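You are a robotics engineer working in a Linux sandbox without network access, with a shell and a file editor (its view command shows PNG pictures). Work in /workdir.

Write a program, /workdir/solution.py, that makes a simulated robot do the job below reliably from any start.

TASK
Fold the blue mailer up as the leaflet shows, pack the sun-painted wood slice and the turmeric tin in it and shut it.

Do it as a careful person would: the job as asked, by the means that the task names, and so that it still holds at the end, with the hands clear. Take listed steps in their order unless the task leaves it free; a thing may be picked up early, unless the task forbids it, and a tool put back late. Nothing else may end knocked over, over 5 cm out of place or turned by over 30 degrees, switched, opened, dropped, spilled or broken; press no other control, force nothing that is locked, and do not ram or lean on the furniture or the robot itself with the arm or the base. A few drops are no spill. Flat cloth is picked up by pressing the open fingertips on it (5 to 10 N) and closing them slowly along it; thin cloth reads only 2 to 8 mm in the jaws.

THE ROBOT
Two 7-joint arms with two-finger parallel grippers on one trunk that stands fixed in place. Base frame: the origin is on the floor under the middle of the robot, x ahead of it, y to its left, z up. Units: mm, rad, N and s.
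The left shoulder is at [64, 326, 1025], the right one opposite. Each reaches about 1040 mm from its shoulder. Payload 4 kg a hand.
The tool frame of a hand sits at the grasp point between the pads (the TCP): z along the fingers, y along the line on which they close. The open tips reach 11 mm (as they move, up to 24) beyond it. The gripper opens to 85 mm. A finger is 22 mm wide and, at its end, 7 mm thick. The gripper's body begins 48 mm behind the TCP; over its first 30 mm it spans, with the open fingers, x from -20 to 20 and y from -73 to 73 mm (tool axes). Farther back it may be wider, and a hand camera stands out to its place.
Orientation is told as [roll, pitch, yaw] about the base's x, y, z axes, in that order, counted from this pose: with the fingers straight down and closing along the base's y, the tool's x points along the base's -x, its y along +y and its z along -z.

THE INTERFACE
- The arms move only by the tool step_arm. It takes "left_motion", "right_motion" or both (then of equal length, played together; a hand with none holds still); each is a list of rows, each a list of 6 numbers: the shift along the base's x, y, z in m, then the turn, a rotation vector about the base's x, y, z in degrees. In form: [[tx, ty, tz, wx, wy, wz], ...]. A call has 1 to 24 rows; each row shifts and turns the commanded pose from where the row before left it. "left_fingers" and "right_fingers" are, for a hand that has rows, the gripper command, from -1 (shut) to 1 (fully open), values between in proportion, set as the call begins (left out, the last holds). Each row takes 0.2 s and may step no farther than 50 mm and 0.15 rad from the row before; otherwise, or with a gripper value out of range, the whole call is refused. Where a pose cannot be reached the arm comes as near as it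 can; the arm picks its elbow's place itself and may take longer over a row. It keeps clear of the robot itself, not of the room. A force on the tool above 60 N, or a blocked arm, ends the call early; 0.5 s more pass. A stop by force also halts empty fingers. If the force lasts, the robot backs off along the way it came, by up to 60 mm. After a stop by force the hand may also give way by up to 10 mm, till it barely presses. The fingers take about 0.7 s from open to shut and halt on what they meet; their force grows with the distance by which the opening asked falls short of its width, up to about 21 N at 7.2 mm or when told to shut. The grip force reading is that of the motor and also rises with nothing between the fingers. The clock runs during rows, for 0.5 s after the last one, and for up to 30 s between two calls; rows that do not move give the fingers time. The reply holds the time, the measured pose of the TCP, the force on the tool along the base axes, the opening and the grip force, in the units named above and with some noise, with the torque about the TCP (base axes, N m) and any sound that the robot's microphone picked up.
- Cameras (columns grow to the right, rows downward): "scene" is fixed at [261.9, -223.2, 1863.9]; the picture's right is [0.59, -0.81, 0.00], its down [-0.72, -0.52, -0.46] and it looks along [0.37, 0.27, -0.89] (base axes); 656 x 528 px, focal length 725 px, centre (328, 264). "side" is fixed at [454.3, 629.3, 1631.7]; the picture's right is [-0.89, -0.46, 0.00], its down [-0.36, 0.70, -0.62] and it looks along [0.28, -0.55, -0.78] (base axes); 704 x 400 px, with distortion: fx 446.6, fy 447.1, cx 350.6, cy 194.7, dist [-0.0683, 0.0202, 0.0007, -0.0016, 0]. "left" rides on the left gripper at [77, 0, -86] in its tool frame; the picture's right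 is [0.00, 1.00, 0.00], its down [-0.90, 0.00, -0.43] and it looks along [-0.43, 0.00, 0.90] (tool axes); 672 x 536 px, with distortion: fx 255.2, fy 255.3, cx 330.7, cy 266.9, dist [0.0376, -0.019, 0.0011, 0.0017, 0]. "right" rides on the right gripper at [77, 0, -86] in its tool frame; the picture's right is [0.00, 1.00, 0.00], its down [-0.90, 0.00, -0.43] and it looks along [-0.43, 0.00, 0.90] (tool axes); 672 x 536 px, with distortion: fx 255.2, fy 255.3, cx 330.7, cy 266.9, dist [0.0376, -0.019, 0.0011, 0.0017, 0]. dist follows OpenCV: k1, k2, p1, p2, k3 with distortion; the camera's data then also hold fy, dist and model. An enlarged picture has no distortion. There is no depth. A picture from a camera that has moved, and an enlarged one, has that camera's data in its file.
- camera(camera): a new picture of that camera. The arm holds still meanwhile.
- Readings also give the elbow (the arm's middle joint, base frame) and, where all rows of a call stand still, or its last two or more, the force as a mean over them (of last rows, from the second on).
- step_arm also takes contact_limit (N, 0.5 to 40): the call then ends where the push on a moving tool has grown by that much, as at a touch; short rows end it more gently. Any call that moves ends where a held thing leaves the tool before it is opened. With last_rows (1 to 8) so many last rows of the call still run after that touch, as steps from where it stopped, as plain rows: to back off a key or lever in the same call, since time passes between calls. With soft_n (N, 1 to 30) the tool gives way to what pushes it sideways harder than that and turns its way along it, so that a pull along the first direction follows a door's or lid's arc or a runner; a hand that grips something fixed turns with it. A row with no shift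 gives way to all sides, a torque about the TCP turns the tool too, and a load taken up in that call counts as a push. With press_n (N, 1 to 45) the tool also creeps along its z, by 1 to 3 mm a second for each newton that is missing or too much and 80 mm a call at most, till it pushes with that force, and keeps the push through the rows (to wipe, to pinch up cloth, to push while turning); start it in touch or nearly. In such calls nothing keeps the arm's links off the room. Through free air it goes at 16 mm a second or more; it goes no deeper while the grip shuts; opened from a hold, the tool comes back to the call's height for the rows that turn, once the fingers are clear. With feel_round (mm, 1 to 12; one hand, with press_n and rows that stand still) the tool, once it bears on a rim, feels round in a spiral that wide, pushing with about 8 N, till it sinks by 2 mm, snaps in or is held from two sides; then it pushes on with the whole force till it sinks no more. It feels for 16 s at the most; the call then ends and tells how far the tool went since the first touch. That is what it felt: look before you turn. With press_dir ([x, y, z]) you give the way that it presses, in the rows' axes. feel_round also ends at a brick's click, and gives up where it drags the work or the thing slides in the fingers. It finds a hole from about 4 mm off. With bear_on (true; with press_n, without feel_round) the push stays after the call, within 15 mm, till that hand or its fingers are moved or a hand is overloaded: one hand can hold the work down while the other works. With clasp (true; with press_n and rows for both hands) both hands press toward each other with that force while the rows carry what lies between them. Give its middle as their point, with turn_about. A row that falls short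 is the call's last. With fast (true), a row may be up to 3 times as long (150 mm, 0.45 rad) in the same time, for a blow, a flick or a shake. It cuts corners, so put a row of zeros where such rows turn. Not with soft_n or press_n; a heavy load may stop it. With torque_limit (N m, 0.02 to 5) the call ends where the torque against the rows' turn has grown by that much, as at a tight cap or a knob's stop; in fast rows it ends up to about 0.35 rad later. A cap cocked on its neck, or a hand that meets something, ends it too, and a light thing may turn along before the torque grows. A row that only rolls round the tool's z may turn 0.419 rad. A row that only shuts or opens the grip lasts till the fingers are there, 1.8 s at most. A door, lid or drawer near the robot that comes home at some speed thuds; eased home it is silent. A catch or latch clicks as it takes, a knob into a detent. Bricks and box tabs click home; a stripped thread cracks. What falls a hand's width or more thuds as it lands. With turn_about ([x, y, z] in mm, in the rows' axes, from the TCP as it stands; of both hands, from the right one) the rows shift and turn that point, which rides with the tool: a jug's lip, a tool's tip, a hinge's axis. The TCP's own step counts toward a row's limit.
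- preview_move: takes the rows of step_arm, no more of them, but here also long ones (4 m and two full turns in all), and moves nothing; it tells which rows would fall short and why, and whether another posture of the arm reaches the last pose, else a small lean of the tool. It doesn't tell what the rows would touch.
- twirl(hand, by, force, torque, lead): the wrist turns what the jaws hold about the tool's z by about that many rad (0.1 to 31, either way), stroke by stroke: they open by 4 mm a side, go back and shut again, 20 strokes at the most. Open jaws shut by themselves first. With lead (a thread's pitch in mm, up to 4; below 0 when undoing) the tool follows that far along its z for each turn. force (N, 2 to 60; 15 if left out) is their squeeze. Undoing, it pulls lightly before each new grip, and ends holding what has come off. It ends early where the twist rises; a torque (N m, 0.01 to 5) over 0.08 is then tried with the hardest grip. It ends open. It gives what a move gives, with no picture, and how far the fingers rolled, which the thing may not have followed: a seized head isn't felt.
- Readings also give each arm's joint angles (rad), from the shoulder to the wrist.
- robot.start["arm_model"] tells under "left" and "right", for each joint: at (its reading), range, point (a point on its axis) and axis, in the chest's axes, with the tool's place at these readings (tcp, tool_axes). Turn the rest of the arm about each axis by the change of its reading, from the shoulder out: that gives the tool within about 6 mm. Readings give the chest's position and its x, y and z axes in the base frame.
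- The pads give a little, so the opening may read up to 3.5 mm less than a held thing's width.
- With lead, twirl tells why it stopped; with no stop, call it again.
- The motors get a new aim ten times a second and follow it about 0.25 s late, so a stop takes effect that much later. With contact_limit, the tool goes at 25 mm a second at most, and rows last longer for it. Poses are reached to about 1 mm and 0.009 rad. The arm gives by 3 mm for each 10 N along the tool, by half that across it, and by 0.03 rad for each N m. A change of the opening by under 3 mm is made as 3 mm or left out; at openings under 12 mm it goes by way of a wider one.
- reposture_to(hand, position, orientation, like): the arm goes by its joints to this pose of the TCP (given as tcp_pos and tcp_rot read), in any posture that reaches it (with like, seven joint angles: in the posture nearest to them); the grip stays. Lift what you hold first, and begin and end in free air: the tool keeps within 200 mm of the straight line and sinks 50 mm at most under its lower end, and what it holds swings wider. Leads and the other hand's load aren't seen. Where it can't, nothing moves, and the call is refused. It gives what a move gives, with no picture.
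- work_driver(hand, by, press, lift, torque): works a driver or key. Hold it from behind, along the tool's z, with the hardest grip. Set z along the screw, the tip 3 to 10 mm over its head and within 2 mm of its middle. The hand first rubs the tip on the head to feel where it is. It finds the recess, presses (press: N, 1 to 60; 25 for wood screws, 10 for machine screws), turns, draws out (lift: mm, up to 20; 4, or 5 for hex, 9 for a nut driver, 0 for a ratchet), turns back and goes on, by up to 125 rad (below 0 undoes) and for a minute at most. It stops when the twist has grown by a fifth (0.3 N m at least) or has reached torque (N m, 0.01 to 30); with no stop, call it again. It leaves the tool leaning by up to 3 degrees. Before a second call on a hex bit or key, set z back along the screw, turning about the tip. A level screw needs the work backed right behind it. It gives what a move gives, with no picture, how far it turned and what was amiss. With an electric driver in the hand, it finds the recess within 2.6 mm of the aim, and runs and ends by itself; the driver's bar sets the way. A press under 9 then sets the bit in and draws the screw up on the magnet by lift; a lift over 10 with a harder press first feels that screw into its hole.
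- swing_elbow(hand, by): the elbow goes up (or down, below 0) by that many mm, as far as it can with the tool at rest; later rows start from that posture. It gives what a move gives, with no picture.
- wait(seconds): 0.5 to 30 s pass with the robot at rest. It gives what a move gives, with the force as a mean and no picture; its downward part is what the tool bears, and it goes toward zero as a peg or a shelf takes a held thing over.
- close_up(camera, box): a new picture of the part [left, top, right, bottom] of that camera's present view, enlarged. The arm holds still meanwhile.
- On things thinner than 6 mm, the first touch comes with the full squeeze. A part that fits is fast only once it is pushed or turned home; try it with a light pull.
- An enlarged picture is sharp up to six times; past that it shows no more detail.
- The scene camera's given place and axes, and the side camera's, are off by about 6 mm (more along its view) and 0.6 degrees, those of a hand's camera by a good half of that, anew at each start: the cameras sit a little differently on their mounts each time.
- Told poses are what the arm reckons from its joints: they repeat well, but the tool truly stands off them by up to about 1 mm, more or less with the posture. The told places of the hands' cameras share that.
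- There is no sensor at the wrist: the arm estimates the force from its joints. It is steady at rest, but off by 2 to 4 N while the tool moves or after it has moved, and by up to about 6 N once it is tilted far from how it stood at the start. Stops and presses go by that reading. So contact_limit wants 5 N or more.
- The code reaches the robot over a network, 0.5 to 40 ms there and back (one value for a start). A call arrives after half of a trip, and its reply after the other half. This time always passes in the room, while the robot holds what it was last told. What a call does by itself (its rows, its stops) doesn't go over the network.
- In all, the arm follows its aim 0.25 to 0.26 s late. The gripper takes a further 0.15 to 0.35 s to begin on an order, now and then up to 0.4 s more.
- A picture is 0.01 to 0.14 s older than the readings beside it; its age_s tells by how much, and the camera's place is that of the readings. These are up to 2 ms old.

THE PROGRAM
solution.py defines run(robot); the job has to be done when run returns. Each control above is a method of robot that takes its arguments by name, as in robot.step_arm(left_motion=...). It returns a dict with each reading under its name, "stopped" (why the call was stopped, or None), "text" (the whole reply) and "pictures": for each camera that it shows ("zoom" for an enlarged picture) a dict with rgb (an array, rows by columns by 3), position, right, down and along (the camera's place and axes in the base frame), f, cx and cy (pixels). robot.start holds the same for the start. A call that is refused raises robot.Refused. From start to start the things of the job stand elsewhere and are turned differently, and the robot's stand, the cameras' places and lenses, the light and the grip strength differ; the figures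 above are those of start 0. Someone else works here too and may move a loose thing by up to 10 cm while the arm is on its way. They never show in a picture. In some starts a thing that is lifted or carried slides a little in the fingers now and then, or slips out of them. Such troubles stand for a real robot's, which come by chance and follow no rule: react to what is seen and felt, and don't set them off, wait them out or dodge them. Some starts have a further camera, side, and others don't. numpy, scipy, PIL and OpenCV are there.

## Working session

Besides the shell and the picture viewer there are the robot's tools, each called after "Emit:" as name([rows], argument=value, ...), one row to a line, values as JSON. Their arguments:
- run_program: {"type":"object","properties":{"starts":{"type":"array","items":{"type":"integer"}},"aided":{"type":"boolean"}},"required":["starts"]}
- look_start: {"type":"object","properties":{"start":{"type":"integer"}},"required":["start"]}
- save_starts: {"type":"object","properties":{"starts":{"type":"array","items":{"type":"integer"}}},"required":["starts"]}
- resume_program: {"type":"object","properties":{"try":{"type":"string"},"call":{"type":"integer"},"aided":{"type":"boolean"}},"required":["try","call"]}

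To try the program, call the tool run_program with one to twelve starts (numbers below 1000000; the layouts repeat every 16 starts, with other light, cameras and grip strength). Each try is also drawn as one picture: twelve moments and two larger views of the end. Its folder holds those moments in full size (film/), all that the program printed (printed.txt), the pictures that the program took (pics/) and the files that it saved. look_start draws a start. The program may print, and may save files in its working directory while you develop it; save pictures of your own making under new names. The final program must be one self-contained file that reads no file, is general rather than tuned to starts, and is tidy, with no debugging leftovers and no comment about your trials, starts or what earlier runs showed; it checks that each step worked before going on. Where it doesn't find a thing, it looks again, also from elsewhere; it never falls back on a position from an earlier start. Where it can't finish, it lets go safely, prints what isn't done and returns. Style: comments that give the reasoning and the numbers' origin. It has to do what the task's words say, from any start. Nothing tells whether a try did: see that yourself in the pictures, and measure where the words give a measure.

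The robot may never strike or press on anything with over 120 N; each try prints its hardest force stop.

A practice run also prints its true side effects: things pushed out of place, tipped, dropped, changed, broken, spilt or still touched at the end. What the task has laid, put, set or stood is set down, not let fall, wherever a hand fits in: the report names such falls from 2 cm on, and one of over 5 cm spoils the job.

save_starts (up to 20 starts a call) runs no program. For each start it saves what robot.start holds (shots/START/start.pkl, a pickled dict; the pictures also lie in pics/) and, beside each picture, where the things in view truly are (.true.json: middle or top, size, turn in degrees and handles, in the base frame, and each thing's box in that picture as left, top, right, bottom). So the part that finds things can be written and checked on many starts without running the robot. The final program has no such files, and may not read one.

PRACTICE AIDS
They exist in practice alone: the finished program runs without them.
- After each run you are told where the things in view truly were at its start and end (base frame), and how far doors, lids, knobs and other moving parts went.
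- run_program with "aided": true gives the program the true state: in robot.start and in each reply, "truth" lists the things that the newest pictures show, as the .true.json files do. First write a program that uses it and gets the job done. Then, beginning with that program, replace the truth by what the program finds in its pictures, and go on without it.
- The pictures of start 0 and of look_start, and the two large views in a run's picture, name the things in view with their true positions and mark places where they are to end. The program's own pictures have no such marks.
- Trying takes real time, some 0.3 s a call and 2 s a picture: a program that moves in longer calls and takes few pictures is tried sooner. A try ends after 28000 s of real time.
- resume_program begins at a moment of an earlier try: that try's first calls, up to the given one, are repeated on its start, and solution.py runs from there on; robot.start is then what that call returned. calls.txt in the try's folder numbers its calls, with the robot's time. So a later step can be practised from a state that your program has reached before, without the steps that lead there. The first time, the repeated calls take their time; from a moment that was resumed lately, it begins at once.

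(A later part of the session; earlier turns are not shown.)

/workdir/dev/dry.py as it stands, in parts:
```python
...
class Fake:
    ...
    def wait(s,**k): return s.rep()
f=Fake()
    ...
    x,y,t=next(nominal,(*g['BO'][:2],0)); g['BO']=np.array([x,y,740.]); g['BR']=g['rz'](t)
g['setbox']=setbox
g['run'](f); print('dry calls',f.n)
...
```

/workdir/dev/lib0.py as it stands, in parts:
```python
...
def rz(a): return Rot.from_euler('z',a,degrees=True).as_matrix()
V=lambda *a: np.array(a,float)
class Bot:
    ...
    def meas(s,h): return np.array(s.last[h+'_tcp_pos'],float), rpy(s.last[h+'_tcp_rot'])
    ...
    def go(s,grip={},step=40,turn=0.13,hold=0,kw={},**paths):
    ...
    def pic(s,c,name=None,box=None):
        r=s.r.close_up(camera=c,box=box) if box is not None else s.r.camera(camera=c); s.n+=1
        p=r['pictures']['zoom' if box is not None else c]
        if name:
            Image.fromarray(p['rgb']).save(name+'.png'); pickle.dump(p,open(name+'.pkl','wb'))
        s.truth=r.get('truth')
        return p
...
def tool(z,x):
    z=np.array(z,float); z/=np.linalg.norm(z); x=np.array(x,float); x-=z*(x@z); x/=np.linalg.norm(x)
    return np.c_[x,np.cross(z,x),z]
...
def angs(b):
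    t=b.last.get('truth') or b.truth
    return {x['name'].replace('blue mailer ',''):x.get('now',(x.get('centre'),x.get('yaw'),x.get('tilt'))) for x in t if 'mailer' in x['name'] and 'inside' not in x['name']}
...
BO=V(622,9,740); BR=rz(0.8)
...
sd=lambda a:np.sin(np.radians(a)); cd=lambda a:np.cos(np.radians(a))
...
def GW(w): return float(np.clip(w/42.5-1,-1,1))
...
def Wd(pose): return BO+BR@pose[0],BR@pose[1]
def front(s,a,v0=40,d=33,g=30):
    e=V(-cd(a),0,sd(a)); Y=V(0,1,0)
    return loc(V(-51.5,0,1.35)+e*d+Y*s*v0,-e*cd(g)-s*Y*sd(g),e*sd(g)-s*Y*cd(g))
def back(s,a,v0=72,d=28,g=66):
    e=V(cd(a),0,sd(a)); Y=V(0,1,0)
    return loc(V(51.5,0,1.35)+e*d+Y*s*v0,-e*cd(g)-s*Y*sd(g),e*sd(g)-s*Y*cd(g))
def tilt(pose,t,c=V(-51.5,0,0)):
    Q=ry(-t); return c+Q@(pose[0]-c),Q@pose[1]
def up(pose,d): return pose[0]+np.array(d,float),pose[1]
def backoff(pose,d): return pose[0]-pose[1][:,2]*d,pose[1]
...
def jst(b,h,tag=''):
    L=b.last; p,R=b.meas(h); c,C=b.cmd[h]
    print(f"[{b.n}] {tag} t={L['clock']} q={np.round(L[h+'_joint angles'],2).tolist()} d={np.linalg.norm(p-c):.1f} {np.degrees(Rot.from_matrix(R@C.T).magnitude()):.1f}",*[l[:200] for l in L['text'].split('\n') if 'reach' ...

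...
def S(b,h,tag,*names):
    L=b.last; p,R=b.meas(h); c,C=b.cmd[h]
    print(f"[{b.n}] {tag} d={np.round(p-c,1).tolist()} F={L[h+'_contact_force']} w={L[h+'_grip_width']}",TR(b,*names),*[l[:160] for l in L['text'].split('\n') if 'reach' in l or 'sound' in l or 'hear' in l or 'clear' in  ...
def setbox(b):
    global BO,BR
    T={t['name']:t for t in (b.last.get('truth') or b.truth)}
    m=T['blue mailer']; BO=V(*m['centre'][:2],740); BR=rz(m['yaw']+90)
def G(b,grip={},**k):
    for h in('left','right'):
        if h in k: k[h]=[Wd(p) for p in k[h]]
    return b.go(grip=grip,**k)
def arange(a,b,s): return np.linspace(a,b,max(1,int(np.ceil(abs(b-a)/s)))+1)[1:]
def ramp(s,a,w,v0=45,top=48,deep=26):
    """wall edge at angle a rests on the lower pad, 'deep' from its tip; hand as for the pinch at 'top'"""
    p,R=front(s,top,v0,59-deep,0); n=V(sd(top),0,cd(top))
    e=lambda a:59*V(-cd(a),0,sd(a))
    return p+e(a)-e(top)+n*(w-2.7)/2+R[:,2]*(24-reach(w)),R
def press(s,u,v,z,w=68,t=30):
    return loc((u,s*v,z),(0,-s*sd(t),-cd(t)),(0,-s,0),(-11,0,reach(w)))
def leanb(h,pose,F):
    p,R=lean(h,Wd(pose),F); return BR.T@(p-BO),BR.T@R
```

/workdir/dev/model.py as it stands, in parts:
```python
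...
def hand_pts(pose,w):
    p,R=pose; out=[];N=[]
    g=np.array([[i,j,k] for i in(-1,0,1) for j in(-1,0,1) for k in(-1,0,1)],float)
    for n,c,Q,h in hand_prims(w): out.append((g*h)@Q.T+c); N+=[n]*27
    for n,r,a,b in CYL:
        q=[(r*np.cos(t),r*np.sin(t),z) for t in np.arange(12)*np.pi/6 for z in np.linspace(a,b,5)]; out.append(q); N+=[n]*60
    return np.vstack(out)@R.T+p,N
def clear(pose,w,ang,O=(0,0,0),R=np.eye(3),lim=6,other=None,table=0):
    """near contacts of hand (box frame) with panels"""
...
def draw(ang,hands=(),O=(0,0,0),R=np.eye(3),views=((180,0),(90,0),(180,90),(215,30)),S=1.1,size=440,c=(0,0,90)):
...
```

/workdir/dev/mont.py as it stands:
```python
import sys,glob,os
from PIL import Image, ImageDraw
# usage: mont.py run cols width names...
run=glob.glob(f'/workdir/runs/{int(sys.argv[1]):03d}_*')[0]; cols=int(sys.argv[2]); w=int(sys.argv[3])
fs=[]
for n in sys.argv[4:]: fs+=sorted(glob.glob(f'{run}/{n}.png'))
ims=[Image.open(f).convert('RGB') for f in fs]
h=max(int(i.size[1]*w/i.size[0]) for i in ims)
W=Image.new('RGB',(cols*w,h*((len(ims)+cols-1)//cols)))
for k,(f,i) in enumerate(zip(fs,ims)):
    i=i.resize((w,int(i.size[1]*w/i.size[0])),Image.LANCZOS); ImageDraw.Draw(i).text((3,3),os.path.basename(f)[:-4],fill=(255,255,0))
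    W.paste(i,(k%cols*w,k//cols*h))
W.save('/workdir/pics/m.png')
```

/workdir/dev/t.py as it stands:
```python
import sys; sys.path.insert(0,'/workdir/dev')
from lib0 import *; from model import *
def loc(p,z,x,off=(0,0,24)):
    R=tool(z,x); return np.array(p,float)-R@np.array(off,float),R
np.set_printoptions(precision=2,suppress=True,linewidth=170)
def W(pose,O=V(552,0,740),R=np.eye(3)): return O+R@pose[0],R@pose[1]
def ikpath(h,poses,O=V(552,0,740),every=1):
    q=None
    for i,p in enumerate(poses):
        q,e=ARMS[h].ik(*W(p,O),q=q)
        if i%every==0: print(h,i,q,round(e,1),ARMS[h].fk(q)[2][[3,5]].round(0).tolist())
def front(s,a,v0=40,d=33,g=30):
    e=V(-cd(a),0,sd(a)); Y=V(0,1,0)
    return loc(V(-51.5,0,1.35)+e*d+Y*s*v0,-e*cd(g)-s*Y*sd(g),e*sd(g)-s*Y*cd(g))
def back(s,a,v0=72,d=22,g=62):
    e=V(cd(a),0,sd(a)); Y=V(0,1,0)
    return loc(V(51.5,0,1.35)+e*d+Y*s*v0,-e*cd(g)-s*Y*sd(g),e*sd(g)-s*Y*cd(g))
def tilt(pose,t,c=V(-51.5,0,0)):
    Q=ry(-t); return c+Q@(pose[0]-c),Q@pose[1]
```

Emit:
resume_program(try="017_start0", call=19, aided=true)

```text
start 0: the program ran to its end; ended at 144 s after 26 calls; force stops 0; side effects: none; picture: runs/018_start0/film.png
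truly, at the start (base frame, mm): blue mailer middle [622.0, 9.0, 741.0], turned -89.0 degrees; sun-painted wood slice middle [696.0, 347.0, 748.0], turned -61.0 degrees; blue mailer inside top [626.0, 9.0, 743.0], turned -89.0 degrees; turmeric tin middle [814.0, -197.0, 748.0], turned -102.0 degrees; blue mailer left inner wall middle [619.0, 186.0, 741.0], turned to -0.0 degrees (shut 90.0, open 0.0); blue mailer left front ear middle [541.0, 110.0, 741.0], turned to -0.0 degrees (shut 90.0, open 0.0); blue mailer left wall top middle [620.0, 154.0, 741.0], turned to -0.0 degrees (shut 90.0, open 0.0); blue mailer left outer wall middle [620.0, 122.0, 741.0], turned to -0.0 degrees (shut 90.0, open 0.0); blue mailer front wall middle [541.0, 7.0, 741.0], turned to 0.0 degrees (shut 90.0, open 0.0); blue mailer left back ear middle [700.0, 112.0, 741.0], turned to 0.0 degrees (shut 90.0, open 0.0)
truly, at the end (base frame, mm): blue mailer middle [566.0, 8.0, 742.0], turned -89.0 degrees; sun-painted wood slice middle [696.0, 347.0, 748.0], turned -61.0 degrees; blue mailer inside top [570.0, 8.0, 743.0], turned -89.0 degrees; turmeric tin middle [814.0, -197.0, 748.0], turned -102.0 degrees; blue mailer right front ear middle [509.0, -95.0, 769.0], turned to -1.1 degrees (shut 90.0, open 0.0); blue mailer front wall middle [508.0, 7.0, 770.0], turned to 76.5 degrees (shut 90.0, open 0.0); blue mailer right outer wall middle [568.0, -105.0, 742.0], turned to 0.3 degrees (shut 90.0, open 0.0); blue mailer right wall top middle [569.0, -138.0, 742.0], turned to 0.2 degrees (shut 90.0, open 0.0); blue mailer right inner wall middle [569.0, -170.0, 742.0], turned to 0.0 degrees (shut 90.0, open 0.0); blue mailer left inner wall middle [563.0, 186.0, 742.0], turned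 to 0.1 degrees (shut 90.0, open 0.0); blue mailer left wall top middle [563.0, 154.0, 742.0], turned to 0.1 degrees (shut 90.0, open 0.0); blue mailer left front ear middle [506.0, 110.0, 769.0], turned to -1.2 degrees (shut 90.0, open 0.0); blue mailer right back ear middle [647.0, -93.0, 742.0], turned to 0.3 degrees (shut 90.0, open 0.0); blue mailer left outer wall middle [564.0, 121.0, 742.0], turned to 0.1 degrees (shut 90.0, open 0.0); blue mailer back wall middle [647.0, 10.0, 741.0], turned to 0.0 degrees (shut 90.0, open 0.0); blue mailer left back ear middle [644.0, 112.0, 742.0], turned to 0.8 degrees (shut 90.0, open 0.0)
truly, parts that move: blue mailer left inner wall turns from 90 (shut) to 0 (open) degrees: -0 at the start, -0 to 0.1 on the way, 0.1 at the end; blue mailer left front ear turns from 90 (shut) to 0 (open) degrees: -0 at the start, -5.1 to -0 on the way, -1.2 at the end; blue mailer left wall top turns from 90 (shut) to 0 (open) degrees: -0 at the start, -0.1 to 0.1 on the way, 0.1 at the end; blue mailer left outer wall turns from 90 (shut) to 0 (open) degrees: -0 at the start, -0 to 0.9 on the way, 0.1 at the end; blue mailer front wall turns from 90 (shut) to 0 (open) degrees: 0 at the start, 0 to 139.6 on the way, 76.5 at the end; blue mailer left back ear turns from 90 (shut) to 0 (open) degrees: 0 at the start, 0 to 0.8 on the way, 0.8 at the end; blue mailer right inner wall turns from 90 (shut) to 0 (open) degrees: -0 at the start, -0 to -0 on the way, 0 at the end; blue mailer right wall top turns from 90 (shut) to 0 (open) degrees: -0 at the start, -0 to 0.2 on the way, 0.2 at the end
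[1] 65 d=[0.1, -0.9, 0.2] F=[-0.9, 0.5, 3.6] w=3.2 front wall=64.3 box=[564.0, 9.0, 742.0],1.0,0
[2] open d=[0.2, -0.6, -1.2] F=[-1.5, 1.4, -0.7] w=44.8 front wall=60.3 box=[563.0, 9.0, 742.0],1.0,0
[3] off d=[-0.5, -0.7, -1.4] F=[-0.3, -0.7, -1.2] w=44.8 front wall=60.3 box=[563.0, 9.0, 742.0],1.0,0
[3] wait d=[-0.3, -0.6, -1.6] F=[-0.3, -0.5, -1.4] w=44.8 front wall=60.3 box=[563.0, 9.0, 742.0],1.0,0
[6] shut d=[0.2, 0.1, -0.7] F=[-3.0, -0.4, -0.9] w=2.7 front wall=60.0 box=[563.0, 9.0, 742.0],1.0,0
[7] 120 d=[0.9, 0.6, -0.5] F=[-2.2, 0.9, 0.6] w=3.2 front wall=119.3 box=[564.0, 9.0, 741.0],1.0,0
[7] held d=[0.9, 0.7, -0.5] F=[-2.2, 1.6, 0.6] w=3.2 front wall=119.3 box=[564.0, 9.0, 741.0],1.0,0
[8] 62.400000000000006 d=[1.1, 0.1, -0.7] F=[-2.5, 0.1, 0.6] w=3.2 front wall=62.0 box=[565.0, 8.0, 742.0],1.0,0
[10] off d=[0.9, 0.3, -1.1] F=[-3.1, -0.3, -2.9] w=44.8 front wall=62.0 box=[564.0, 8.0, 742.0],1.0,0
[13] shut d=[0.5, 0.6, -1.4] F=[-3.2, 0.4, -0.5] w=2.7 front wall=61.8 box=[564.0, 8.0, 742.0],1.0,0
[14] 135 d=[0.8, 0.5, -0.5] F=[-1.2, 2.0, 0.4] w=3.2 front wall=134.2 box=[565.0, 8.0, 741.0],1.0,0
[15] 70.2 d=[1.6, 0.4, -0.9] F=[-2.9, 0.1, -0.4] w=2.7 front wall=70.3 box=[565.0, 9.0, 742.0],1.0,0
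[17] off d=[0.8, 0.8, -0.8] F=[-1.8, 0.8, -1.0] w=44.8 front wall=70.3 box=[565.0, 8.0, 742.0],1.0,0
[20] shut d=[0.9, 1.1, -0.9] F=[-2.7, 0.3, -1.2] w=2.7 front wall=70.4 box=[566.0, 9.0, 742.0],1.0,0
[21] 148 d=[2.2, 1.9, 8.8] F=[-3.3, 1.5, 17.2] w=4.1 front wall=139.6 box=[570.0, 9.0, 745.0],1.0,4
[22] 76.96000000000001 d=[1.3, -0.1, -0.9] F=[-3.2, -0.1, -2.2] w=2.7 front wall=76.6 box=[566.0, 8.0, 742.0],1.0,0
[24] off d=[0.8, 0.5, -0.7] F=[-2.5, 1.1, -1.8] w=44.8 front wall=76.5 box=[566.0, 8.0, 742.0],1.0,0
```

```bash
cd /workdir && cat > dev/e1.py <<'E'
def run(robot):
    global BO,BR
    b=Bot(robot); FW='front wall'
    P=lambda a: front(-1,a,45,38,50)
    for top,hold,rel,rep in ((90,0,90,1),(135,0,90,1),(135,0,90,4),(135,30,90,1),(60,0,60,1),(100,0,90,1),(135,0,80,1)):
        setbox(b); BO[2]=741; a=angs(b)[FW]; e=V(-cd(a),0,sd(a)); a0=a
        G(b,right=[up(P(a),e*45)]); G(b,right=[P(a)],step=10); G(b,right=[P(a)],grip={'right':-1},hold=3)
        for k in range(rep):
            G(b,right=[P(x) for x in arange(a,top,5)],hold=1); t=angs(b)[FW]
            if hold: robot.wait(seconds=hold)
            G(b,right=[P(x) for x in arange(top,rel,5)],hold=1); a=rel
        e=V(-cd(a),0,sd(a))
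        G(b,right=[P(a)],grip={'right':GW(55)},hold=3); o=angs(b)[FW]
        G(b,right=[up(P(a),e*45)],hold=1); print('from',a0,'top',t,'hold',hold,'rep',rep,'rel',rel,'->',o,angs(b)[FW])
E
cat dev/lib0.py dev/e1.py > solution.py; tail -3 runs/018_start0/calls.txt
```

```text
43 140.8 s step_arm
44 142.8 s step_arm
45 143.9 s step_arm
```

Emit:
resume_program(try="018_start0", call=45, aided=true)

```text
start 0: the program ran to its end; ended at 275 s after 56 calls; force stops 0; side effects: none; picture: runs/019_start0/film.png
truly, at the start (base frame, mm): blue mailer middle [622.0, 9.0, 741.0], turned -89.0 degrees; sun-painted wood slice middle [696.0, 347.0, 748.0], turned -61.0 degrees; blue mailer inside top [626.0, 9.0, 743.0], turned -89.0 degrees; turmeric tin middle [814.0, -197.0, 748.0], turned -102.0 degrees; blue mailer left inner wall middle [619.0, 186.0, 741.0], turned to -0.0 degrees (shut 90.0, open 0.0); blue mailer left front ear middle [541.0, 110.0, 741.0], turned to -0.0 degrees (shut 90.0, open 0.0); blue mailer left wall top middle [620.0, 154.0, 741.0], turned to -0.0 degrees (shut 90.0, open 0.0); blue mailer left outer wall middle [620.0, 122.0, 741.0], turned to -0.0 degrees (shut 90.0, open 0.0); blue mailer front wall middle [541.0, 7.0, 741.0], turned to 0.0 degrees (shut 90.0, open 0.0); blue mailer left back ear middle [700.0, 112.0, 741.0], turned to 0.0 degrees (shut 90.0, open 0.0)
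truly, at the end (base frame, mm): blue mailer middle [570.0, 10.0, 742.0], turned -89.0 degrees; sun-painted wood slice middle [696.0, 347.0, 748.0], turned -61.0 degrees; blue mailer inside top [574.0, 10.0, 743.0], turned -89.0 degrees; turmeric tin middle [814.0, -197.0, 748.0], turned -102.0 degrees; blue mailer right front ear middle [515.0, -94.0, 769.0], turned to -0.8 degrees (shut 90.0, open 0.0); blue mailer front wall middle [512.0, 8.0, 770.0], turned to 78.5 degrees (shut 90.0, open 0.0); blue mailer right outer wall middle [572.0, -103.0, 742.0], turned to 0.3 degrees (shut 90.0, open 0.0); blue mailer right wall top middle [573.0, -136.0, 742.0], turned to 0.2 degrees (shut 90.0, open 0.0); blue mailer right inner wall middle [574.0, -168.0, 742.0], turned to -0.0 degrees (shut 90.0, open 0.0); blue mailer left inner wall middle [566.0, 187.0, 742.0], turned to 0.1 degrees (shut 90.0, open 0.0); blue mailer left wall top middle [566.0, 155.0, 742.0], turned to 0.0 degrees (shut 90.0, open 0.0); blue mailer left front ear middle [510.0, 111.0, 769.0], turned to -1.1 degrees (shut 90.0, open 0.0); blue mailer right back ear middle [651.0, -91.0, 742.0], turned to 0.3 degrees (shut 90.0, open 0.0); blue mailer left outer wall middle [567.0, 123.0, 742.0], turned to 0.2 degrees (shut 90.0, open 0.0); blue mailer back wall middle [651.0, 11.0, 741.0], turned to 0.1 degrees (shut 90.0, open 0.0); blue mailer left back ear middle [647.0, 114.0, 742.0], turned to 0.7 degrees (shut 90.0, open 0.0)
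truly, parts that move: blue mailer left inner wall turns from 90 (shut) to 0 (open) degrees: -0 at the start, -0 to 0.1 on the way, 0.1 at the end; blue mailer left front ear turns from 90 (shut) to 0 (open) degrees: -0 at the start, -5.1 to -0 on the way, -1.1 at the end; blue mailer left wall top turns from 90 (shut) to 0 (open) degrees: -0 at the start, -0.1 to 0.1 on the way, 0 at the end; blue mailer left outer wall turns from 90 (shut) to 0 (open) degrees: -0 at the start, -0 to 0.3 on the way, 0.2 at the end; blue mailer front wall turns from 90 (shut) to 0 (open) degrees: 0 at the start, 0 to 139.6 on the way, 78.5 at the end; blue mailer left back ear turns from 90 (shut) to 0 (open) degrees: 0 at the start, 0 to 0.8 on the way, 0.7 at the end; blue mailer right front ear turns from 90 (shut) to 0 (open) degrees: 0 at the start, -5.9 to 0 on the way, -0.8 at the end; blue mailer right outer wall turns from 90 (shut) to 0 (open) degrees: 0.2 at the start, -0.1 to 0.3 on the way, 0.3 at the end
from 76.5 top 89.8 hold 0 rep 1 rel 90 -> 78.5 78.5
from 78.5 top 134.4 hold 0 rep 1 rel 90 -> 78.5 78.5
from 78.5 top 134.7 hold 0 rep 4 rel 90 -> 78.5 78.5
from 78.5 top 134.6 hold 30 rep 1 rel 90 -> 78.5 78.5
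from 78.5 top 60.5 hold 0 rep 1 rel 60 -> 61.9 61.9
from 61.9 top 99.5 hold 0 rep 1 rel 90 -> 78.5 78.5
from 78.5 top 134.3 hold 0 rep 1 rel 80 -> 78.5 78.5
```

```bash
cd /workdir
python3 - <<'E'
s=open('dev/lib0.py').read()
s=s.replace("""def ramp(s,a,w,v0=45,top=48,deep=26):""","def ramp(s,a,w,v0=45,top=48,deep=21,g=52):").replace("p,R=front(s,top,v0,59-deep,0)","p,R=front(s,top,v0,59-deep,g)")
s+='''
def presser(s,k,a,off=0,d=48,v0=35,t=20):
    """fingertip corner on the outer face of the front (k=-1) or back (k=1) wall at angle a"""
    e=V(k*cd(a),0,sd(a)); n=V(k*sd(a),0,-cd(a))
    R=tool((0,-s*sd(t),-cd(t)),(-1,0,0)); c=V(11*k,0,24); c[1]=6.5*np.sign(-R[2,1])
    return V(k*51.5,s*v0,1.35)+e*d+n*(1.35+off)-R@c,R
'''
open('dev/lib0.py','w').write(s)
E
cat > /tmp/a.py <<'E'
exec(open('/workdir/dev/t.py').read())
import lib0
H=(press(1,0,45,2),68); w=58
for a in (0,20,48): print(a,clear(ramp(-1,a,w),w,dict(front=a),table=-100,lim=10,other=H))
print(clear(up(ramp(-1,0,w),(-28,0,-3)),w,{},table=-100,lim=15))
X,N=hand_pts(up(ramp(-1,0,w),(0,0,-3)),w); print(X[X[:,2]<2,0].max())
for a in (135,138,140):
  for w in (2.7,10): print(a,w,clear(front(-1,a,45,38,52),w,dict(front=a),other=(presser(1,-1,a),0)))
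for a in (137,153): print(clear(presser(1,-1,a),0,dict(front=a),lim=12),'|',clear(presser(-1,1,a),0,dict(front=90,back=a),lim=12))
for g,d,v0 in ((55,38,76),(55,38,72),(52,34,76),(55,34,74),(58,38,72)):
    print(g,d,v0,clear(back(1,137,v0,d,g),2.7,dict(front=90,back=137),lim=9,other=(presser(-1,1,137),0)))
for g,d,v0 in ((55,38,76),):
  for t in (30,45,60): ikpath('left',[tilt(back(1,0,v0,d,g),t)],V(566,0,740))
  ikpath('left',[back(1,a,v0,d,g) for a in (50,70,90,137)],V(566,0,740))
  for a in (30,40,50): print(a,clear(back(1,a,v0,d,g),2.7,dict(front=90,back=a),lim=0))
E
python3 /tmp/a.py
```

```text
0 front/pad-:-0.0 front/spr-:2.7 fearR/spr-:-0.4 fearR/pad-:2.1 other pad+/pad+:69
20 front/pad-:-0.0 front/spr-:2.7 fearR/spr-:-0.8 fearR/pad-:1.4 other pad+/fol+:75
48 front/pad-:-0.0 front/spr-:2.7 fearR/spr-:-1.9 fearR/pad-:-0.0 other fol+/cam:73
front/pad+:11.5
-91.57719420488573
135 2.7 front/pad-:-0.0 front/pad+:-0.0 fearR/pad-:-0.0 fearR/pad+:-0.0 other pad-/fol-:58
135 10 front/pad-:3.6 front/pad+:3.6 fearR/pad+:3.6 fearR/pad-:3.7 other pad-/fol-:57
138 2.7 front/pad-:-0.0 front/pad+:-0.0 fearR/pad-:-0.0 fearR/pad+:0.0 other pad-/fol-:57
138 10 front/pad-:3.6 front/pad+:3.6 fearR/pad-:3.6 fearR/pad+:3.6 other pad-/fol-:57
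140 2.7 front/pad+:-0.0 front/pad-:-0.0 fearR/pad+:-0.0 fearR/pad-:0.0 bearR/cou+:3.8 bearR/dri+:4.1 outerR/cou+:3.5 outerR/dri+:4.3 other pad-/fol-:57
140 10 front/pad+:3.6 front/pad-:3.6 fearR/pad+:3.6 fearR/pad-:3.7 bearR/cou+:3.5 bearR/dri+:4.2 outerR/cou+:3.6 outerR/dri+:4.6 other pad-/fol-:57
front/pad+:0.7 front/pad-:1.8 | back/pad-:0.0 back/pad+:2.0 lid/pad+:7.6 lid/fol-:7.6
front/pad+:0.6 front/pad-:2.3 | back/pad-:0.0 back/pad+:2.1 lid/pad+:9.1 lid/fol-:9.1
55 38 76 back/pad-:-0.0 back/pad+:-0.0 lid/pad-:7.0 lid/pad+:7.0 fearL/cou+:1.6 fearL/palm:3.4 bearL/pad-:-0.0 bearL/pad+:-0.0 outerL/cou+:8.7 topL/cou+:7.2 topL/dri+:8.2 innerL/cou+:6.2 innerL/dri+:7.0 wingL/spr-:1.8 wingL/spr+:1.8 table/cou+:8.9 other pad-/fol+:89
55 38 72 back/pad-:-0.0 back/pad+:-0.0 lid/pad-:4.8 lid/pad+:4.8 fearL/cou+:-1.2 fearL/palm:1.7 bearL/pad-:-0.0 bearL/pad+:-0.0 outerL/cou+:7.9 outerL/dri+:8.8 topL/cou+:6.4 topL/dri+:7.4 innerL/cou+:6.2 innerL/dri+:7.0 wingL/palm:1.0 wingL/knu+:1.5 table/cou+:8.9 other pad-/fol+:85
52 34 76 base/fol+:8.9 back/pad+:-0.0 back/pad-:-0.0 fearL/cou+:0.0 fearL/palm:2.6 bearL/pad+:-0.0 bearL/pad-:-0.0 outerL/cou+:8.0 outerL/fol+:8.0 topL/cou+:6.8 topL/dri+:7.8 innerL/cou+:6.3 innerL/dri+:7.1 wingL/spr+:1.8 wingL/spr-:1.8 table/cou+:8.9 other pad-/fol+:89
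55 34 74 base/fol+:7.7 back/pad-:-0.0 back/pad+:-0.0 fearL/cou+:2.0 fearL/dri+:4.2 bearL/pad-:-0.0 bearL/pad+:-0.0 outerL/cou+:5.6 outerL/dri+:7.0 topL/cou+:4.2 topL/dri+:5.2 innerL/cou+:3.5 innerL/dri+:4.0 wingL/spr-:1.7 wingL/spr+:1.7 table/cou+:6.1 other pad-/fol+:87
58 38 72 back/pad-:-0.0 back/pad+:-0.0 lid/pad+:5.4 lid/pad-:5.4 fearL/cou+:2.1 fearL/palm:4.9 bearL/pad+:-0.0 bearL/pad-:-0.0 outerL/cou+:5.7 outerL/dri+:7.0 topL/cou+:4.1 topL/dri+:5.1 innerL/cou+:3.4 innerL/dri+:3.8 wingL/spr+:1.7 wingL/spr-:1.7 table/cou+:6.0 other pad-/fol+:85
left 0 [ 0.14  1.84 -1.05  0.05 -0.13  2.02  0.77] 62.7 [[464.0, 280.0, 918.0], [760.0, 218.0, 832.0]]
left 0 [-0.25  1.48 -0.91  0.69 -0.15  1.58  1.04] 0.0 [[463.0, 442.0, 1069.0], [748.0, 349.0, 976.0]]
left 0 [-0.41  1.29 -0.95  1.13 -0.12  1.23  1.23] 0.0 [[427.0, 497.0, 1144.0], [679.0, 349.0, 1028.0]]
left 0 [-0.18  1.6  -0.85  0.47 -0.14  1.62  1.17] 0.0 [[473.0, 411.0, 1015.0], [765.0, 349.0, 917.0]]
left 1 [-0.36  1.42 -0.89  1.02 -0.09  1.13  1.45] 0.0 [[446.0, 483.0, 1094.0], [696.0, 349.0, 957.0]]
left 2 [-0.5   1.34 -0.97  1.4  -0.03  0.71  1.7 ] 0.0 [[415.0, 534.0, 1124.0], [617.0, 349.0, 970.0]]
left 3 [-0.76  1.61 -1.11  1.96  0.2  -0.15  2.44] 0.0 [[359.0, 626.0, 1015.0], [450.0, 349.0, 898.0]]
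30 back/pad+:-0.0 bearL/pad+:-0.0 table/cou-:-13.9
40 back/pad+:-0.0 back/pad-:-0.0 bearL/pad+:-0.0 bearL/pad-:-0.0
50 back/pad-:-0.0 back/pad+:-0.0 bearL/pad-:-0.0 bearL/pad+:-0.0
```

```bash
cd /workdir && cat >> dev/lib0.py <<'E'
def goto(b,h,pose,n=2,tol=.6,**k):
    """bring the MEASURED pose to the wanted one"""
    off=np.zeros(3)
    for i in range(n):
        e=Wd(pose)[0]-b.meas(h)[0]
        if np.linalg.norm(e)<tol: break
        c,C=b.cmd[h]; b.go(**{h:[(c+e,C)]},step=3,hold=1)
def setf(x,y,yaw,z=740):
    global BO,BR
    BO=V(x,y,z); BR=rz(yaw)
E
cat > dev/e1.py <<'E'
NOMINAL=[(563,7,1)]
def run(robot):
    global BO,BR
    b=Bot(robot); FW='front wall'; setbox(b)
    P=lambda a: front(-1,a,45,38,52); w=58
    G(b,left=[press(1,0,45,90),press(1,0,45,10)],right=[up(P(70),(0,0,60)),up(ramp(-1,0,w),(-28,0,25)),up(ramp(-1,0,w),(-28,0,-3))],grip={'right':GW(w),'left':GW(68)},hold=1); jst(b,'right')
    G(b,left=[press(1,0,45,2),leanb('left',press(1,0,45,2),(0,0,-20))],step=4,hold=1); S(b,'left','hold')
    G(b,right=[up(ramp(-1,0,w),(0,0,-3))],step=8)
    G(b,right=[ramp(-1,a,w) for a in arange(0,48,4)],hold=1); S(b,'right','ramp',FW)
    G(b,right=[P(48)],grip={'right':-1},step=6,hold=2); S(b,'right','shut',FW)
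    G(b,left=[press(1,0,45,12)],step=5); G(b,left=[press(1,0,150,120),up(presser(1,-1,138),(0,60,90))],grip={'left':-1}); S(b,'right','free',FW)
    G(b,right=[P(x) for x in arange(48,138,4)],hold=1); S(b,'right',138,FW)
    G(b,left=[up(presser(1,-1,138),(0,0,10))]); G(b,left=[presser(1,-1,138),presser(1,-1,141)],step=3,hold=1); S(b,'left','touch',FW)
    G(b,right=[P(138)],grip={'right':GW(13)},hold=4); S(b,'left','opened',FW)
    G(b,right=[up(P(138),V(-cd(138),0,sd(138))*20+V(0,-50,0)),up(P(120),(0,-90,50))],step=15); S(b,'left','alone',FW)
    G(b,left=[presser(1,-1,a) for a in arange(141,159,3)],hold=1); S(b,'left','pressed',FW)
    goto(b,'left',presser(1,-1,159)); S(b,'left','pressed',FW)
    G(b,left=[presser(1,-1,a) for a in arange(159,135,4)],hold=0); S(b,'left','back',FW)
    G(b,left=[up(presser(1,-1,135),(0,0,45))],step=10,hold=1); S(b,'left','off',FW)
    G(b,left=[press(1,0,200,150)]); setbox(b); a=angs(b)[FW]
    G(b,right=[up(P(a),(0,0,45))],grip={'right':GW(40)}); G(b,right=[P(a)],step=10); G(b,right=[P(a)],grip={'right':-1},hold=3); S(b,'right','shut',FW)
    G(b,right=[up(P(80),(0,0,4))],step=4); setf(570,0,15)
    G(b,right=[up(P(80),(0,0,4)),P(80)],step=10,turn=.06,hold=1); S(b,'right','carried',FW)
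    for a0,a in ((80,55),(55,35)):
        G(b,right=[P(x) for x in arange(a0,a,4)],hold=1); S(b,'right',a,FW,'back wall')
    B=lambda a,t: tilt(back(1,a,76,38,55),t)
    G(b,left=[backoff(B(0,38),80)],grip={'left':GW(35)},hold=1); S(b,'left','near',FW,'back wall','lid'); jst(b,'left')
    b.pic('left','l3')
E
cat dev/lib0.py dev/e1.py > solution.py; python3 dev/dry.py 6
```

```text
Traceback (most recent call last):
  File "/workdir/dev/dry.py", line 40, in <module>
    g['run'](f); print('dry calls',f.n)
    ~~~~~~~~^^^
  File "<string>", line 218, in run
  File "<string>", line 92, in angs
AttributeError: 'Bot' object has no attribute 'truth'
```

```bash
cd /workdir && sed -i "s/^g\['setbox'\]=setbox/g['setbox']=setbox\nimport collections; g['angs']=lambda b: collections.defaultdict(lambda:90.)/" dev/dry.py && python3 dev/dry.py 6
```

```text
dry calls 31
```

Emit:
resume_program(try="017_start0", call=6, aided=true)

```text
start 0: the program ran to its end; ended at 86 s after 28 calls; force stops 0; side effects: gift box front is still touched; picture: runs/020_start0/film.png
truly, at the start (base frame, mm): blue mailer middle [622.0, 9.0, 741.0], turned -89.0 degrees; sun-painted wood slice middle [696.0, 347.0, 748.0], turned -61.0 degrees; blue mailer inside top [626.0, 9.0, 743.0], turned -89.0 degrees; turmeric tin middle [814.0, -197.0, 748.0], turned -102.0 degrees; blue mailer left inner wall middle [619.0, 186.0, 741.0], turned to -0.0 degrees (shut 90.0, open 0.0); blue mailer left front ear middle [541.0, 110.0, 741.0], turned to -0.0 degrees (shut 90.0, open 0.0); blue mailer left wall top middle [620.0, 154.0, 741.0], turned to -0.0 degrees (shut 90.0, open 0.0); blue mailer left outer wall middle [620.0, 122.0, 741.0], turned to -0.0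 degrees (shut 90.0, open 0.0); blue mailer front wall middle [541.0, 7.0, 741.0], turned to 0.0 degrees (shut 90.0, open 0.0); blue mailer left back ear middle [700.0, 112.0, 741.0], turned to 0.0 degrees (shut 90.0, open 0.0)
truly, at the end (base frame, mm): blue mailer middle [569.0, 0.0, 754.0], turned -75.0 degrees; sun-painted wood slice middle [696.0, 347.0, 748.0], turned -61.0 degrees; blue mailer inside top [572.0, 1.0, 756.0], turned -75.0 degrees; turmeric tin middle [814.0, -197.0, 748.0], turned -102.0 degrees; blue mailer right front ear middle [525.0, -119.0, 756.0], turned to -3.7 degrees (shut 90.0, open 0.0); blue mailer front wall middle [497.0, -20.0, 758.0], turned to 48.2 degrees (shut 90.0, open 0.0); blue mailer right outer wall middle [599.0, -109.0, 754.0], turned to 1.0 degrees (shut 90.0, open 0.0); blue mailer left lid wing middle [695.0, 131.0, 791.0], turned to 0.7 degrees (shut 90.0, open 0.0); blue mailer left back ear middle [616.0, 119.0, 772.0], turned to 1.0 degrees (shut 90.0, open 0.0); blue mailer right wall top middle [607.0, -141.0, 755.0], turned to -0.0 degrees (shut 90.0, open 0.0); blue mailer right inner wall middle [616.0, -172.0, 755.0], turned to 0.0 degrees (shut 90.0, open 0.0); blue mailer left wall top middle [530.0, 140.0, 754.0], turned to 0.2 degrees (shut 90.0, open 0.0); blue mailer left inner wall middle [521.0, 171.0, 754.0], turned to 0.1 degrees (shut 90.0, open 0.0); blue mailer left outer wall middle [539.0, 108.0, 754.0], turned to 0.2 degrees (shut 90.0, open 0.0); blue mailer left front ear middle [470.0, 79.0, 756.0], turned to -4.1 degrees (shut 90.0, open 0.0); blue mailer right back ear middle [671.0, -79.0, 772.0], turned to 0.5 degrees (shut 90.0, open 0.0)
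truly, parts that move: blue mailer left inner wall turns from 90 (shut) to 0 (open) degrees: -0 at the start, -0 to 0.1 on the way, 0.1 at the end; blue mailer left front ear turns from 90 (shut) to 0 (open) degrees: -0 at the start, -17.2 to -0 on the way, -4.1 at the end; blue mailer left wall top turns from 90 (shut) to 0 (open) degrees: -0 at the start, -0.1 to 0.2 on the way, 0.2 at the end; blue mailer left outer wall turns from 90 (shut) to 0 (open) degrees: -0 at the start, -0.2 to 0.8 on the way, 0.2 at the end; blue mailer front wall turns from 90 (shut) to 0 (open) degrees: 0 at the start, 0 to 145.1 on the way, 48.2 at the end; blue mailer left back ear turns from 90 (shut) to 0 (open) degrees: 0 at the start, 0 to 1 on the way, 1 at the end; blue mailer right inner wall turns from 90 (shut) to 0 (open) degrees: -0 at the start, -0 to -0 on the way, 0 at the end; blue mailer right wall top turns from 90 (shut) to 0 (open) degrees: -0 at the start, -0 to -0 on the way, -0 at the end
[1]  t=33.1 q=[-0.73, 1.8, -1.11, 2.32, -0.11, -0.63, 2.82] d=0.8 0.3
[2] hold d=[3.9, -2.1, 10.3] F=[0.9, 0.5, 17.2] w=70.5  box=[563.0, 7.0, 741.0],1.0,0
[4] ramp d=[-1.8, 0.6, -0.4] F=[-7.5, -1.6, -2.9] w=58.9 front wall=44.8 box=[564.0, 7.0, 741.0],1.0,0
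[5] shut d=[2.5, 2.1, 0.0] F=[-0.6, 4.2, -0.6] w=3.2 front wall=47.1 box=[565.0, 8.0, 741.0],2.0,0
(held thing left)
[8] free d=[0.7, 0.6, 0.5] F=[-4.1, -0.1, 0.5] w=3.2 front wall=46.5 box=[564.0, 7.0, 742.0],2.0,0
[9] 138 d=[0.7, 1.0, 1.2] F=[-1.1, 0.4, 1.6] w=3.2 front wall=137.0 box=[564.0, 5.0, 742.0],1.0,0
[11] touch d=[-1.2, -0.1, -0.6] F=[0.1, 1.6, 4.7] w=0.0 front wall=137.4 box=[564.0, 5.0, 741.0],1.0,0
[12] opened d=[-1.3, -0.3, 0.0] F=[-1.0, -0.3, 4.6] w=0.0 front wall=135.0 box=[566.0, 5.0, 741.0],1.0,0
[13] alone d=[-1.2, -0.1, -0.1] F=[-0.9, 0.2, 4.6] w=0.0 front wall=134.6 box=[566.0, 5.0, 741.0],0.0,0
[14] pressed d=[-1.4, 0.0, 4.6] F=[-4.1, 2.1, 9.6] w=0.0 front wall=139.4 box=[576.0, 5.0, 741.0],-2.0,0
[16] pressed d=[0.0, 0.4, 9.3] F=[-5.5, 4.3, 18.4] w=0.0 front wall=145.1 box=[576.0, 4.0, 741.0],-2.0,0
[17] back d=[-0.5, 0.2, -0.6] F=[3.0, 1.0, -0.8] w=0.0 front wall=88.9 box=[595.0, 3.0, 741.0],-3.0,0
[18] off d=[-1.2, -0.2, -0.4] F=[0.8, 1.4, -1.9] w=0.0 front wall=83.5 box=[598.0, 4.0, 742.0],-4.0,0
[22] shut d=[0.1, 1.0, -0.2] F=[-2.2, 0.3, -2.2] w=2.7 front wall=83.4 box=[598.0, 4.0, 742.0],-4.0,0
[24] carried d=[0.5, 0.7, 0.4] F=[-2.7, 0.7, -1.8] w=2.7 front wall=79.8 box=[570.0, 0.0, 742.0],15.0,0
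[25] 55 d=[0.2, 0.9, 0.1] F=[-2.7, 1.3, -0.2] w=2.7 front wall=55.1 back wall=-0.0 box=[570.0, 0.0, 742.0],15.0,0
[26] 35 d=[0.5, 0.5, 0.3] F=[-3.6, 1.8, 0.7] w=3.2 front wall=48.2 back wall=-0.0 box=[568.0, 0.0, 754.0],15.0,13
[27] near d=[-0.5, 0.4, -0.5] F=[0.9, 1.4, -0.2] w=34.8 front wall=48.2 back wall=None lid=None box=[569.0, 0.0, 754.0],15.0,13
[27]  t=86.2 q=[-0.3, 1.27, -0.24, 0.94, -0.82, 1.6, 1.25] d=0.8 0.1
```

```bash
cd /workdir
cat > dev/e1.py <<'E'
def run(robot):
    global BO,BR
    b=Bot(robot); FW='front wall'; BW='back wall'; setf(563,7,1)
    P=lambda a: front(-1,a,45,38,52)
    b.cmd['right']=(b.cmd['right'][0],b.cmd['right'][1])
    G(b,left=[press(1,0,260,170)],right=[P(x) for x in arange(138,50,5)],hold=1); S(b,'right',50,FW)
    G(b,right=[up(P(45),(0,0,6))],step=4); setf(570,0,20)
    G(b,right=[up(P(45),(0,0,6)),up(P(30),(0,0,45))],step=10,turn=.06,hold=1); S(b,'right','lifted',FW,BW)
    B=lambda a,t,h=0: up(tilt(back(1,a,76,38,55),t),(0,0,h))
    G(b,left=[backoff(B(0,11,45),85)],grip={'left':GW(40)},hold=1); S(b,'left','near',FW,BW,'lid'); jst(b,'left')
    b.pic('left','l1')
    G(b,left=[B(0,11,45)],step=15,hold=1); S(b,'left','in',FW,BW,'left back ear')
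    G(b,left=[B(0,11,45)],grip={'left':-1},hold=3); S(b,'left','shut',FW,BW,'left back ear')
    b.pic('left','l2')
    Q=up(P(30),(0,0,45))
    G(b,right=[Q],grip={'right':GW(40)},hold=3); S(b,'left','alone',FW,BW)
    G(b,right=[up(Q,(-40,0,30)),up(P(70),(0,-170,130))],step=20); S(b,'left','alone',FW,BW)
    G(b,left=[B(0,20,25),B(0,30,4)],step=8,turn=.06,hold=1); S(b,'left','down',FW,BW)
    G(b,left=[B((30-t)*1.7,t,t/10) for t in arange(30,0,2.5)],hold=1); S(b,'left','flat',FW,BW)
    G(b,left=[B(a,0) for a in arange(51,138,4)],hold=1); S(b,'left',138,FW,BW,'left front ear','lid')
    b.pic('right','r1'); b.pic('scene','s1')
    G(b,left=[B(a,0) for a in arange(138,77,4)],hold=1); S(b,'left',77,FW,BW)
    G(b,left=[B(77,0)],grip={'left':GW(25)},hold=3)
    G(b,left=[backoff(B(77,0),90)],step=15,hold=1); S(b,'left','out',FW,BW,'left back ear','left front ear','lid')
    b.pic('scene','s2')
E
cat dev/lib0.py dev/e1.py > solution.py; sed -n 14,17p runs/020_start0/calls.txt; python3 dev/dry.py 15
```

```text
14 48.3 s step_arm
15 53.6 s step_arm
16 54.8 s step_arm
17 56.5 s step_arm
dry calls 35
```

Emit:
resume_program(try="020_start0", call=15, aided=true)

```text
start 0: the program ran to its end; ended at 97 s after 20 calls; force stops 0; side effects: none; picture: runs/021_start0/film.png
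truly, at the start (base frame, mm): blue mailer middle [622.0, 9.0, 741.0], turned -89.0 degrees; sun-painted wood slice middle [696.0, 347.0, 748.0], turned -61.0 degrees; blue mailer inside top [626.0, 9.0, 743.0], turned -89.0 degrees; turmeric tin middle [814.0, -197.0, 748.0], turned -102.0 degrees; blue mailer left inner wall middle [619.0, 186.0, 741.0], turned to -0.0 degrees (shut 90.0, open 0.0); blue mailer left front ear middle [541.0, 110.0, 741.0], turned to -0.0 degrees (shut 90.0, open 0.0); blue mailer left wall top middle [620.0, 154.0, 741.0], turned to -0.0 degrees (shut 90.0, open 0.0); blue mailer left outer wall middle [620.0, 122.0, 741.0], turned to -0.0 degrees (shut 90.0, open 0.0); blue mailer front wall middle [541.0, 7.0, 741.0], turned to 0.0 degrees (shut 90.0, open 0.0); blue mailer left back ear middle [700.0, 112.0, 741.0], turned to 0.0 degrees (shut 90.0, open 0.0)
truly, at the end (base frame, mm): blue mailer middle [569.0, -3.0, 742.0], turned -70.0 degrees; sun-painted wood slice middle [696.0, 347.0, 748.0], turned -61.0 degrees; blue mailer inside top [572.0, -1.0, 743.0], turned -70.0 degrees; turmeric tin middle [814.0, -197.0, 748.0], turned -102.0 degrees; blue mailer left lid wing middle [625.0, 117.0, 842.0], turned to 0.7 degrees (shut 90.0, open 0.0); blue mailer left back ear middle [592.0, 115.0, 767.0], turned to 0.1 degrees (shut 90.0, open 0.0); blue mailer left inner wall middle [508.0, 165.0, 743.0], turned to 0.1 degrees (shut 90.0, open 0.0); blue mailer left wall top middle [519.0, 135.0, 742.0], turned to 0.2 degrees (shut 90.0, open 0.0); blue mailer left outer wall middle [530.0, 104.0, 742.0], turned to 0.5 degrees (shut 90.0, open 0.0); blue mailer lid middle [657.0, 29.0, 842.0], turned to -0.0 degrees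 (shut 90.0, open 0.0); blue mailer left front ear middle [472.0, 71.0, 766.0], turned to -1.3 degrees (shut 90.0, open 0.0); blue mailer back wall middle [628.0, 19.0, 769.0], turned to 67.0 degrees (shut 90.0, open 0.0); blue mailer tuck flap middle [685.0, 40.0, 911.0], turned to -0.0 degrees (shut 90.0, open 0.0); blue mailer right inner wall middle [629.0, -170.0, 742.0], turned to 0.0 degrees (shut 90.0, open 0.0); blue mailer right front ear middle [541.0, -121.0, 766.0], turned to -1.3 degrees (shut 90.0, open 0.0); blue mailer right wall top middle [618.0, -140.0, 742.0], turned to 0.1 degrees (shut 90.0, open 0.0)
truly, parts that move: blue mailer left inner wall turns from 90 (shut) to 0 (open) degrees: -0 at the start, -0 to 0.1 on the way, 0.1 at the end; blue mailer left front ear turns from 90 (shut) to 0 (open) degrees: -0 at the start, -2.1 to -0 on the way, -1.3 at the end; blue mailer left wall top turns from 90 (shut) to 0 (open) degrees: -0 at the start, -0.1 to 0.2 on the way, 0.2 at the end; blue mailer left outer wall turns from 90 (shut) to 0 (open) degrees: -0 at the start, -0.2 to 0.8 on the way, 0.5 at the end; blue mailer front wall turns from 90 (shut) to 0 (open) degrees: 0 at the start, 0 to 137 on the way, 59.9 at the end; blue mailer left back ear turns from 90 (shut) to 0 (open) degrees: 0 at the start, -1.1 to 1 on the way, 0.1 at the end; blue mailer right inner wall turns from 90 (shut) to 0 (open) degrees: 0 at the start, 0 to 0 on the way, 0 at the end; blue mailer right back ear turns from 90 (shut) to 0 (open) degrees: 0 at the start, 0 to 0.6 on the way, 0.5 at the end
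[2] 50 d=[0.2, -1.4, 0.4] F=[-1.7, -1.4, 2.1] w=3.2 front wall=49.9 box=[564.0, 4.0, 742.0],1.0,0
[4] lifted d=[0.1, -0.7, -0.2] F=[-3.5, 0.3, -2.5] w=3.2 front wall=42.8 back wall=-0.1 box=[569.0, -2.0, 796.0],20.0,12
[5] near d=[-1.2, 0.7, 0.6] F=[1.4, 2.3, -1.3] w=40.0 front wall=42.8 back wall=None lid=0.1 box=[569.0, -2.0, 796.0],20.0,12
[5]  t=67.9 q=[-0.31, 1.59, -0.22, 0.52, -0.99, 1.88, 0.77] d=1.5 0.3
[7] in d=[-1.1, 0.5, 0.9] F=[1.1, 1.7, 0.2] w=40.0 front wall=42.8 back wall=-0.1 left back ear=1.0 box=[569.0, -2.0, 796.0],20.0,12
[8] shut d=[-1.0, 0.6, 0.9] F=[0.9, 1.6, 0.2] w=3.2 front wall=42.8 back wall=-0.8 left back ear=-0.8 box=[569.0, -2.0, 796.0],20.0,12
[10] alone d=[-1.1, 0.5, 0.5] F=[1.1, 1.8, 0.4] w=3.2 front wall=58.8 back wall=-1.2 box=[569.0, -2.0, 795.0],20.0,12
[11] alone d=[-1.1, 0.6, 0.6] F=[0.7, 2.3, 0.3] w=3.2 front wall=None back wall=-1.2 box=[569.0, -2.0, 795.0],20.0,13
[12] down d=[-1.3, 0.3, 0.3] F=[1.9, 0.6, -1.4] w=3.2 front wall=58.8 back wall=-1.2 box=[563.0, -4.0, 771.0],21.0,31
[13] flat d=[-1.6, 0.3, 1.6] F=[1.9, 1.2, 3.0] w=3.2 front wall=58.9 back wall=47.2 box=[568.0, -3.0, 744.0],20.0,2
[14] 138 d=[-1.0, 0.3, 1.7] F=[4.0, 2.2, 1.8] w=3.2 front wall=59.5 back wall=135.9 left front ear=-1.3 lid=0.0 box=[566.0, -3.0, 743.0],19.0,1
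[17] 77 d=[-0.6, 0.3, 0.9] F=[0.0, 1.0, -1.5] w=2.7 front wall=59.9 back wall=76.2 box=[569.0, -3.0, 743.0],20.0,1
[19] out d=[-1.3, 0.7, 0.9] F=[1.2, 0.2, -0.2] w=24.8 front wall=None back wall=67.0 left back ear=0.1 left front ear=-1.3 lid=-0.0 box=[569.0, -3.0, 742.0],20.0,0
```

```bash
cd /workdir && python3 dev/mont.py 21 3 560 l1 l2 r1 s1 s2
```

```text
(no output)
```

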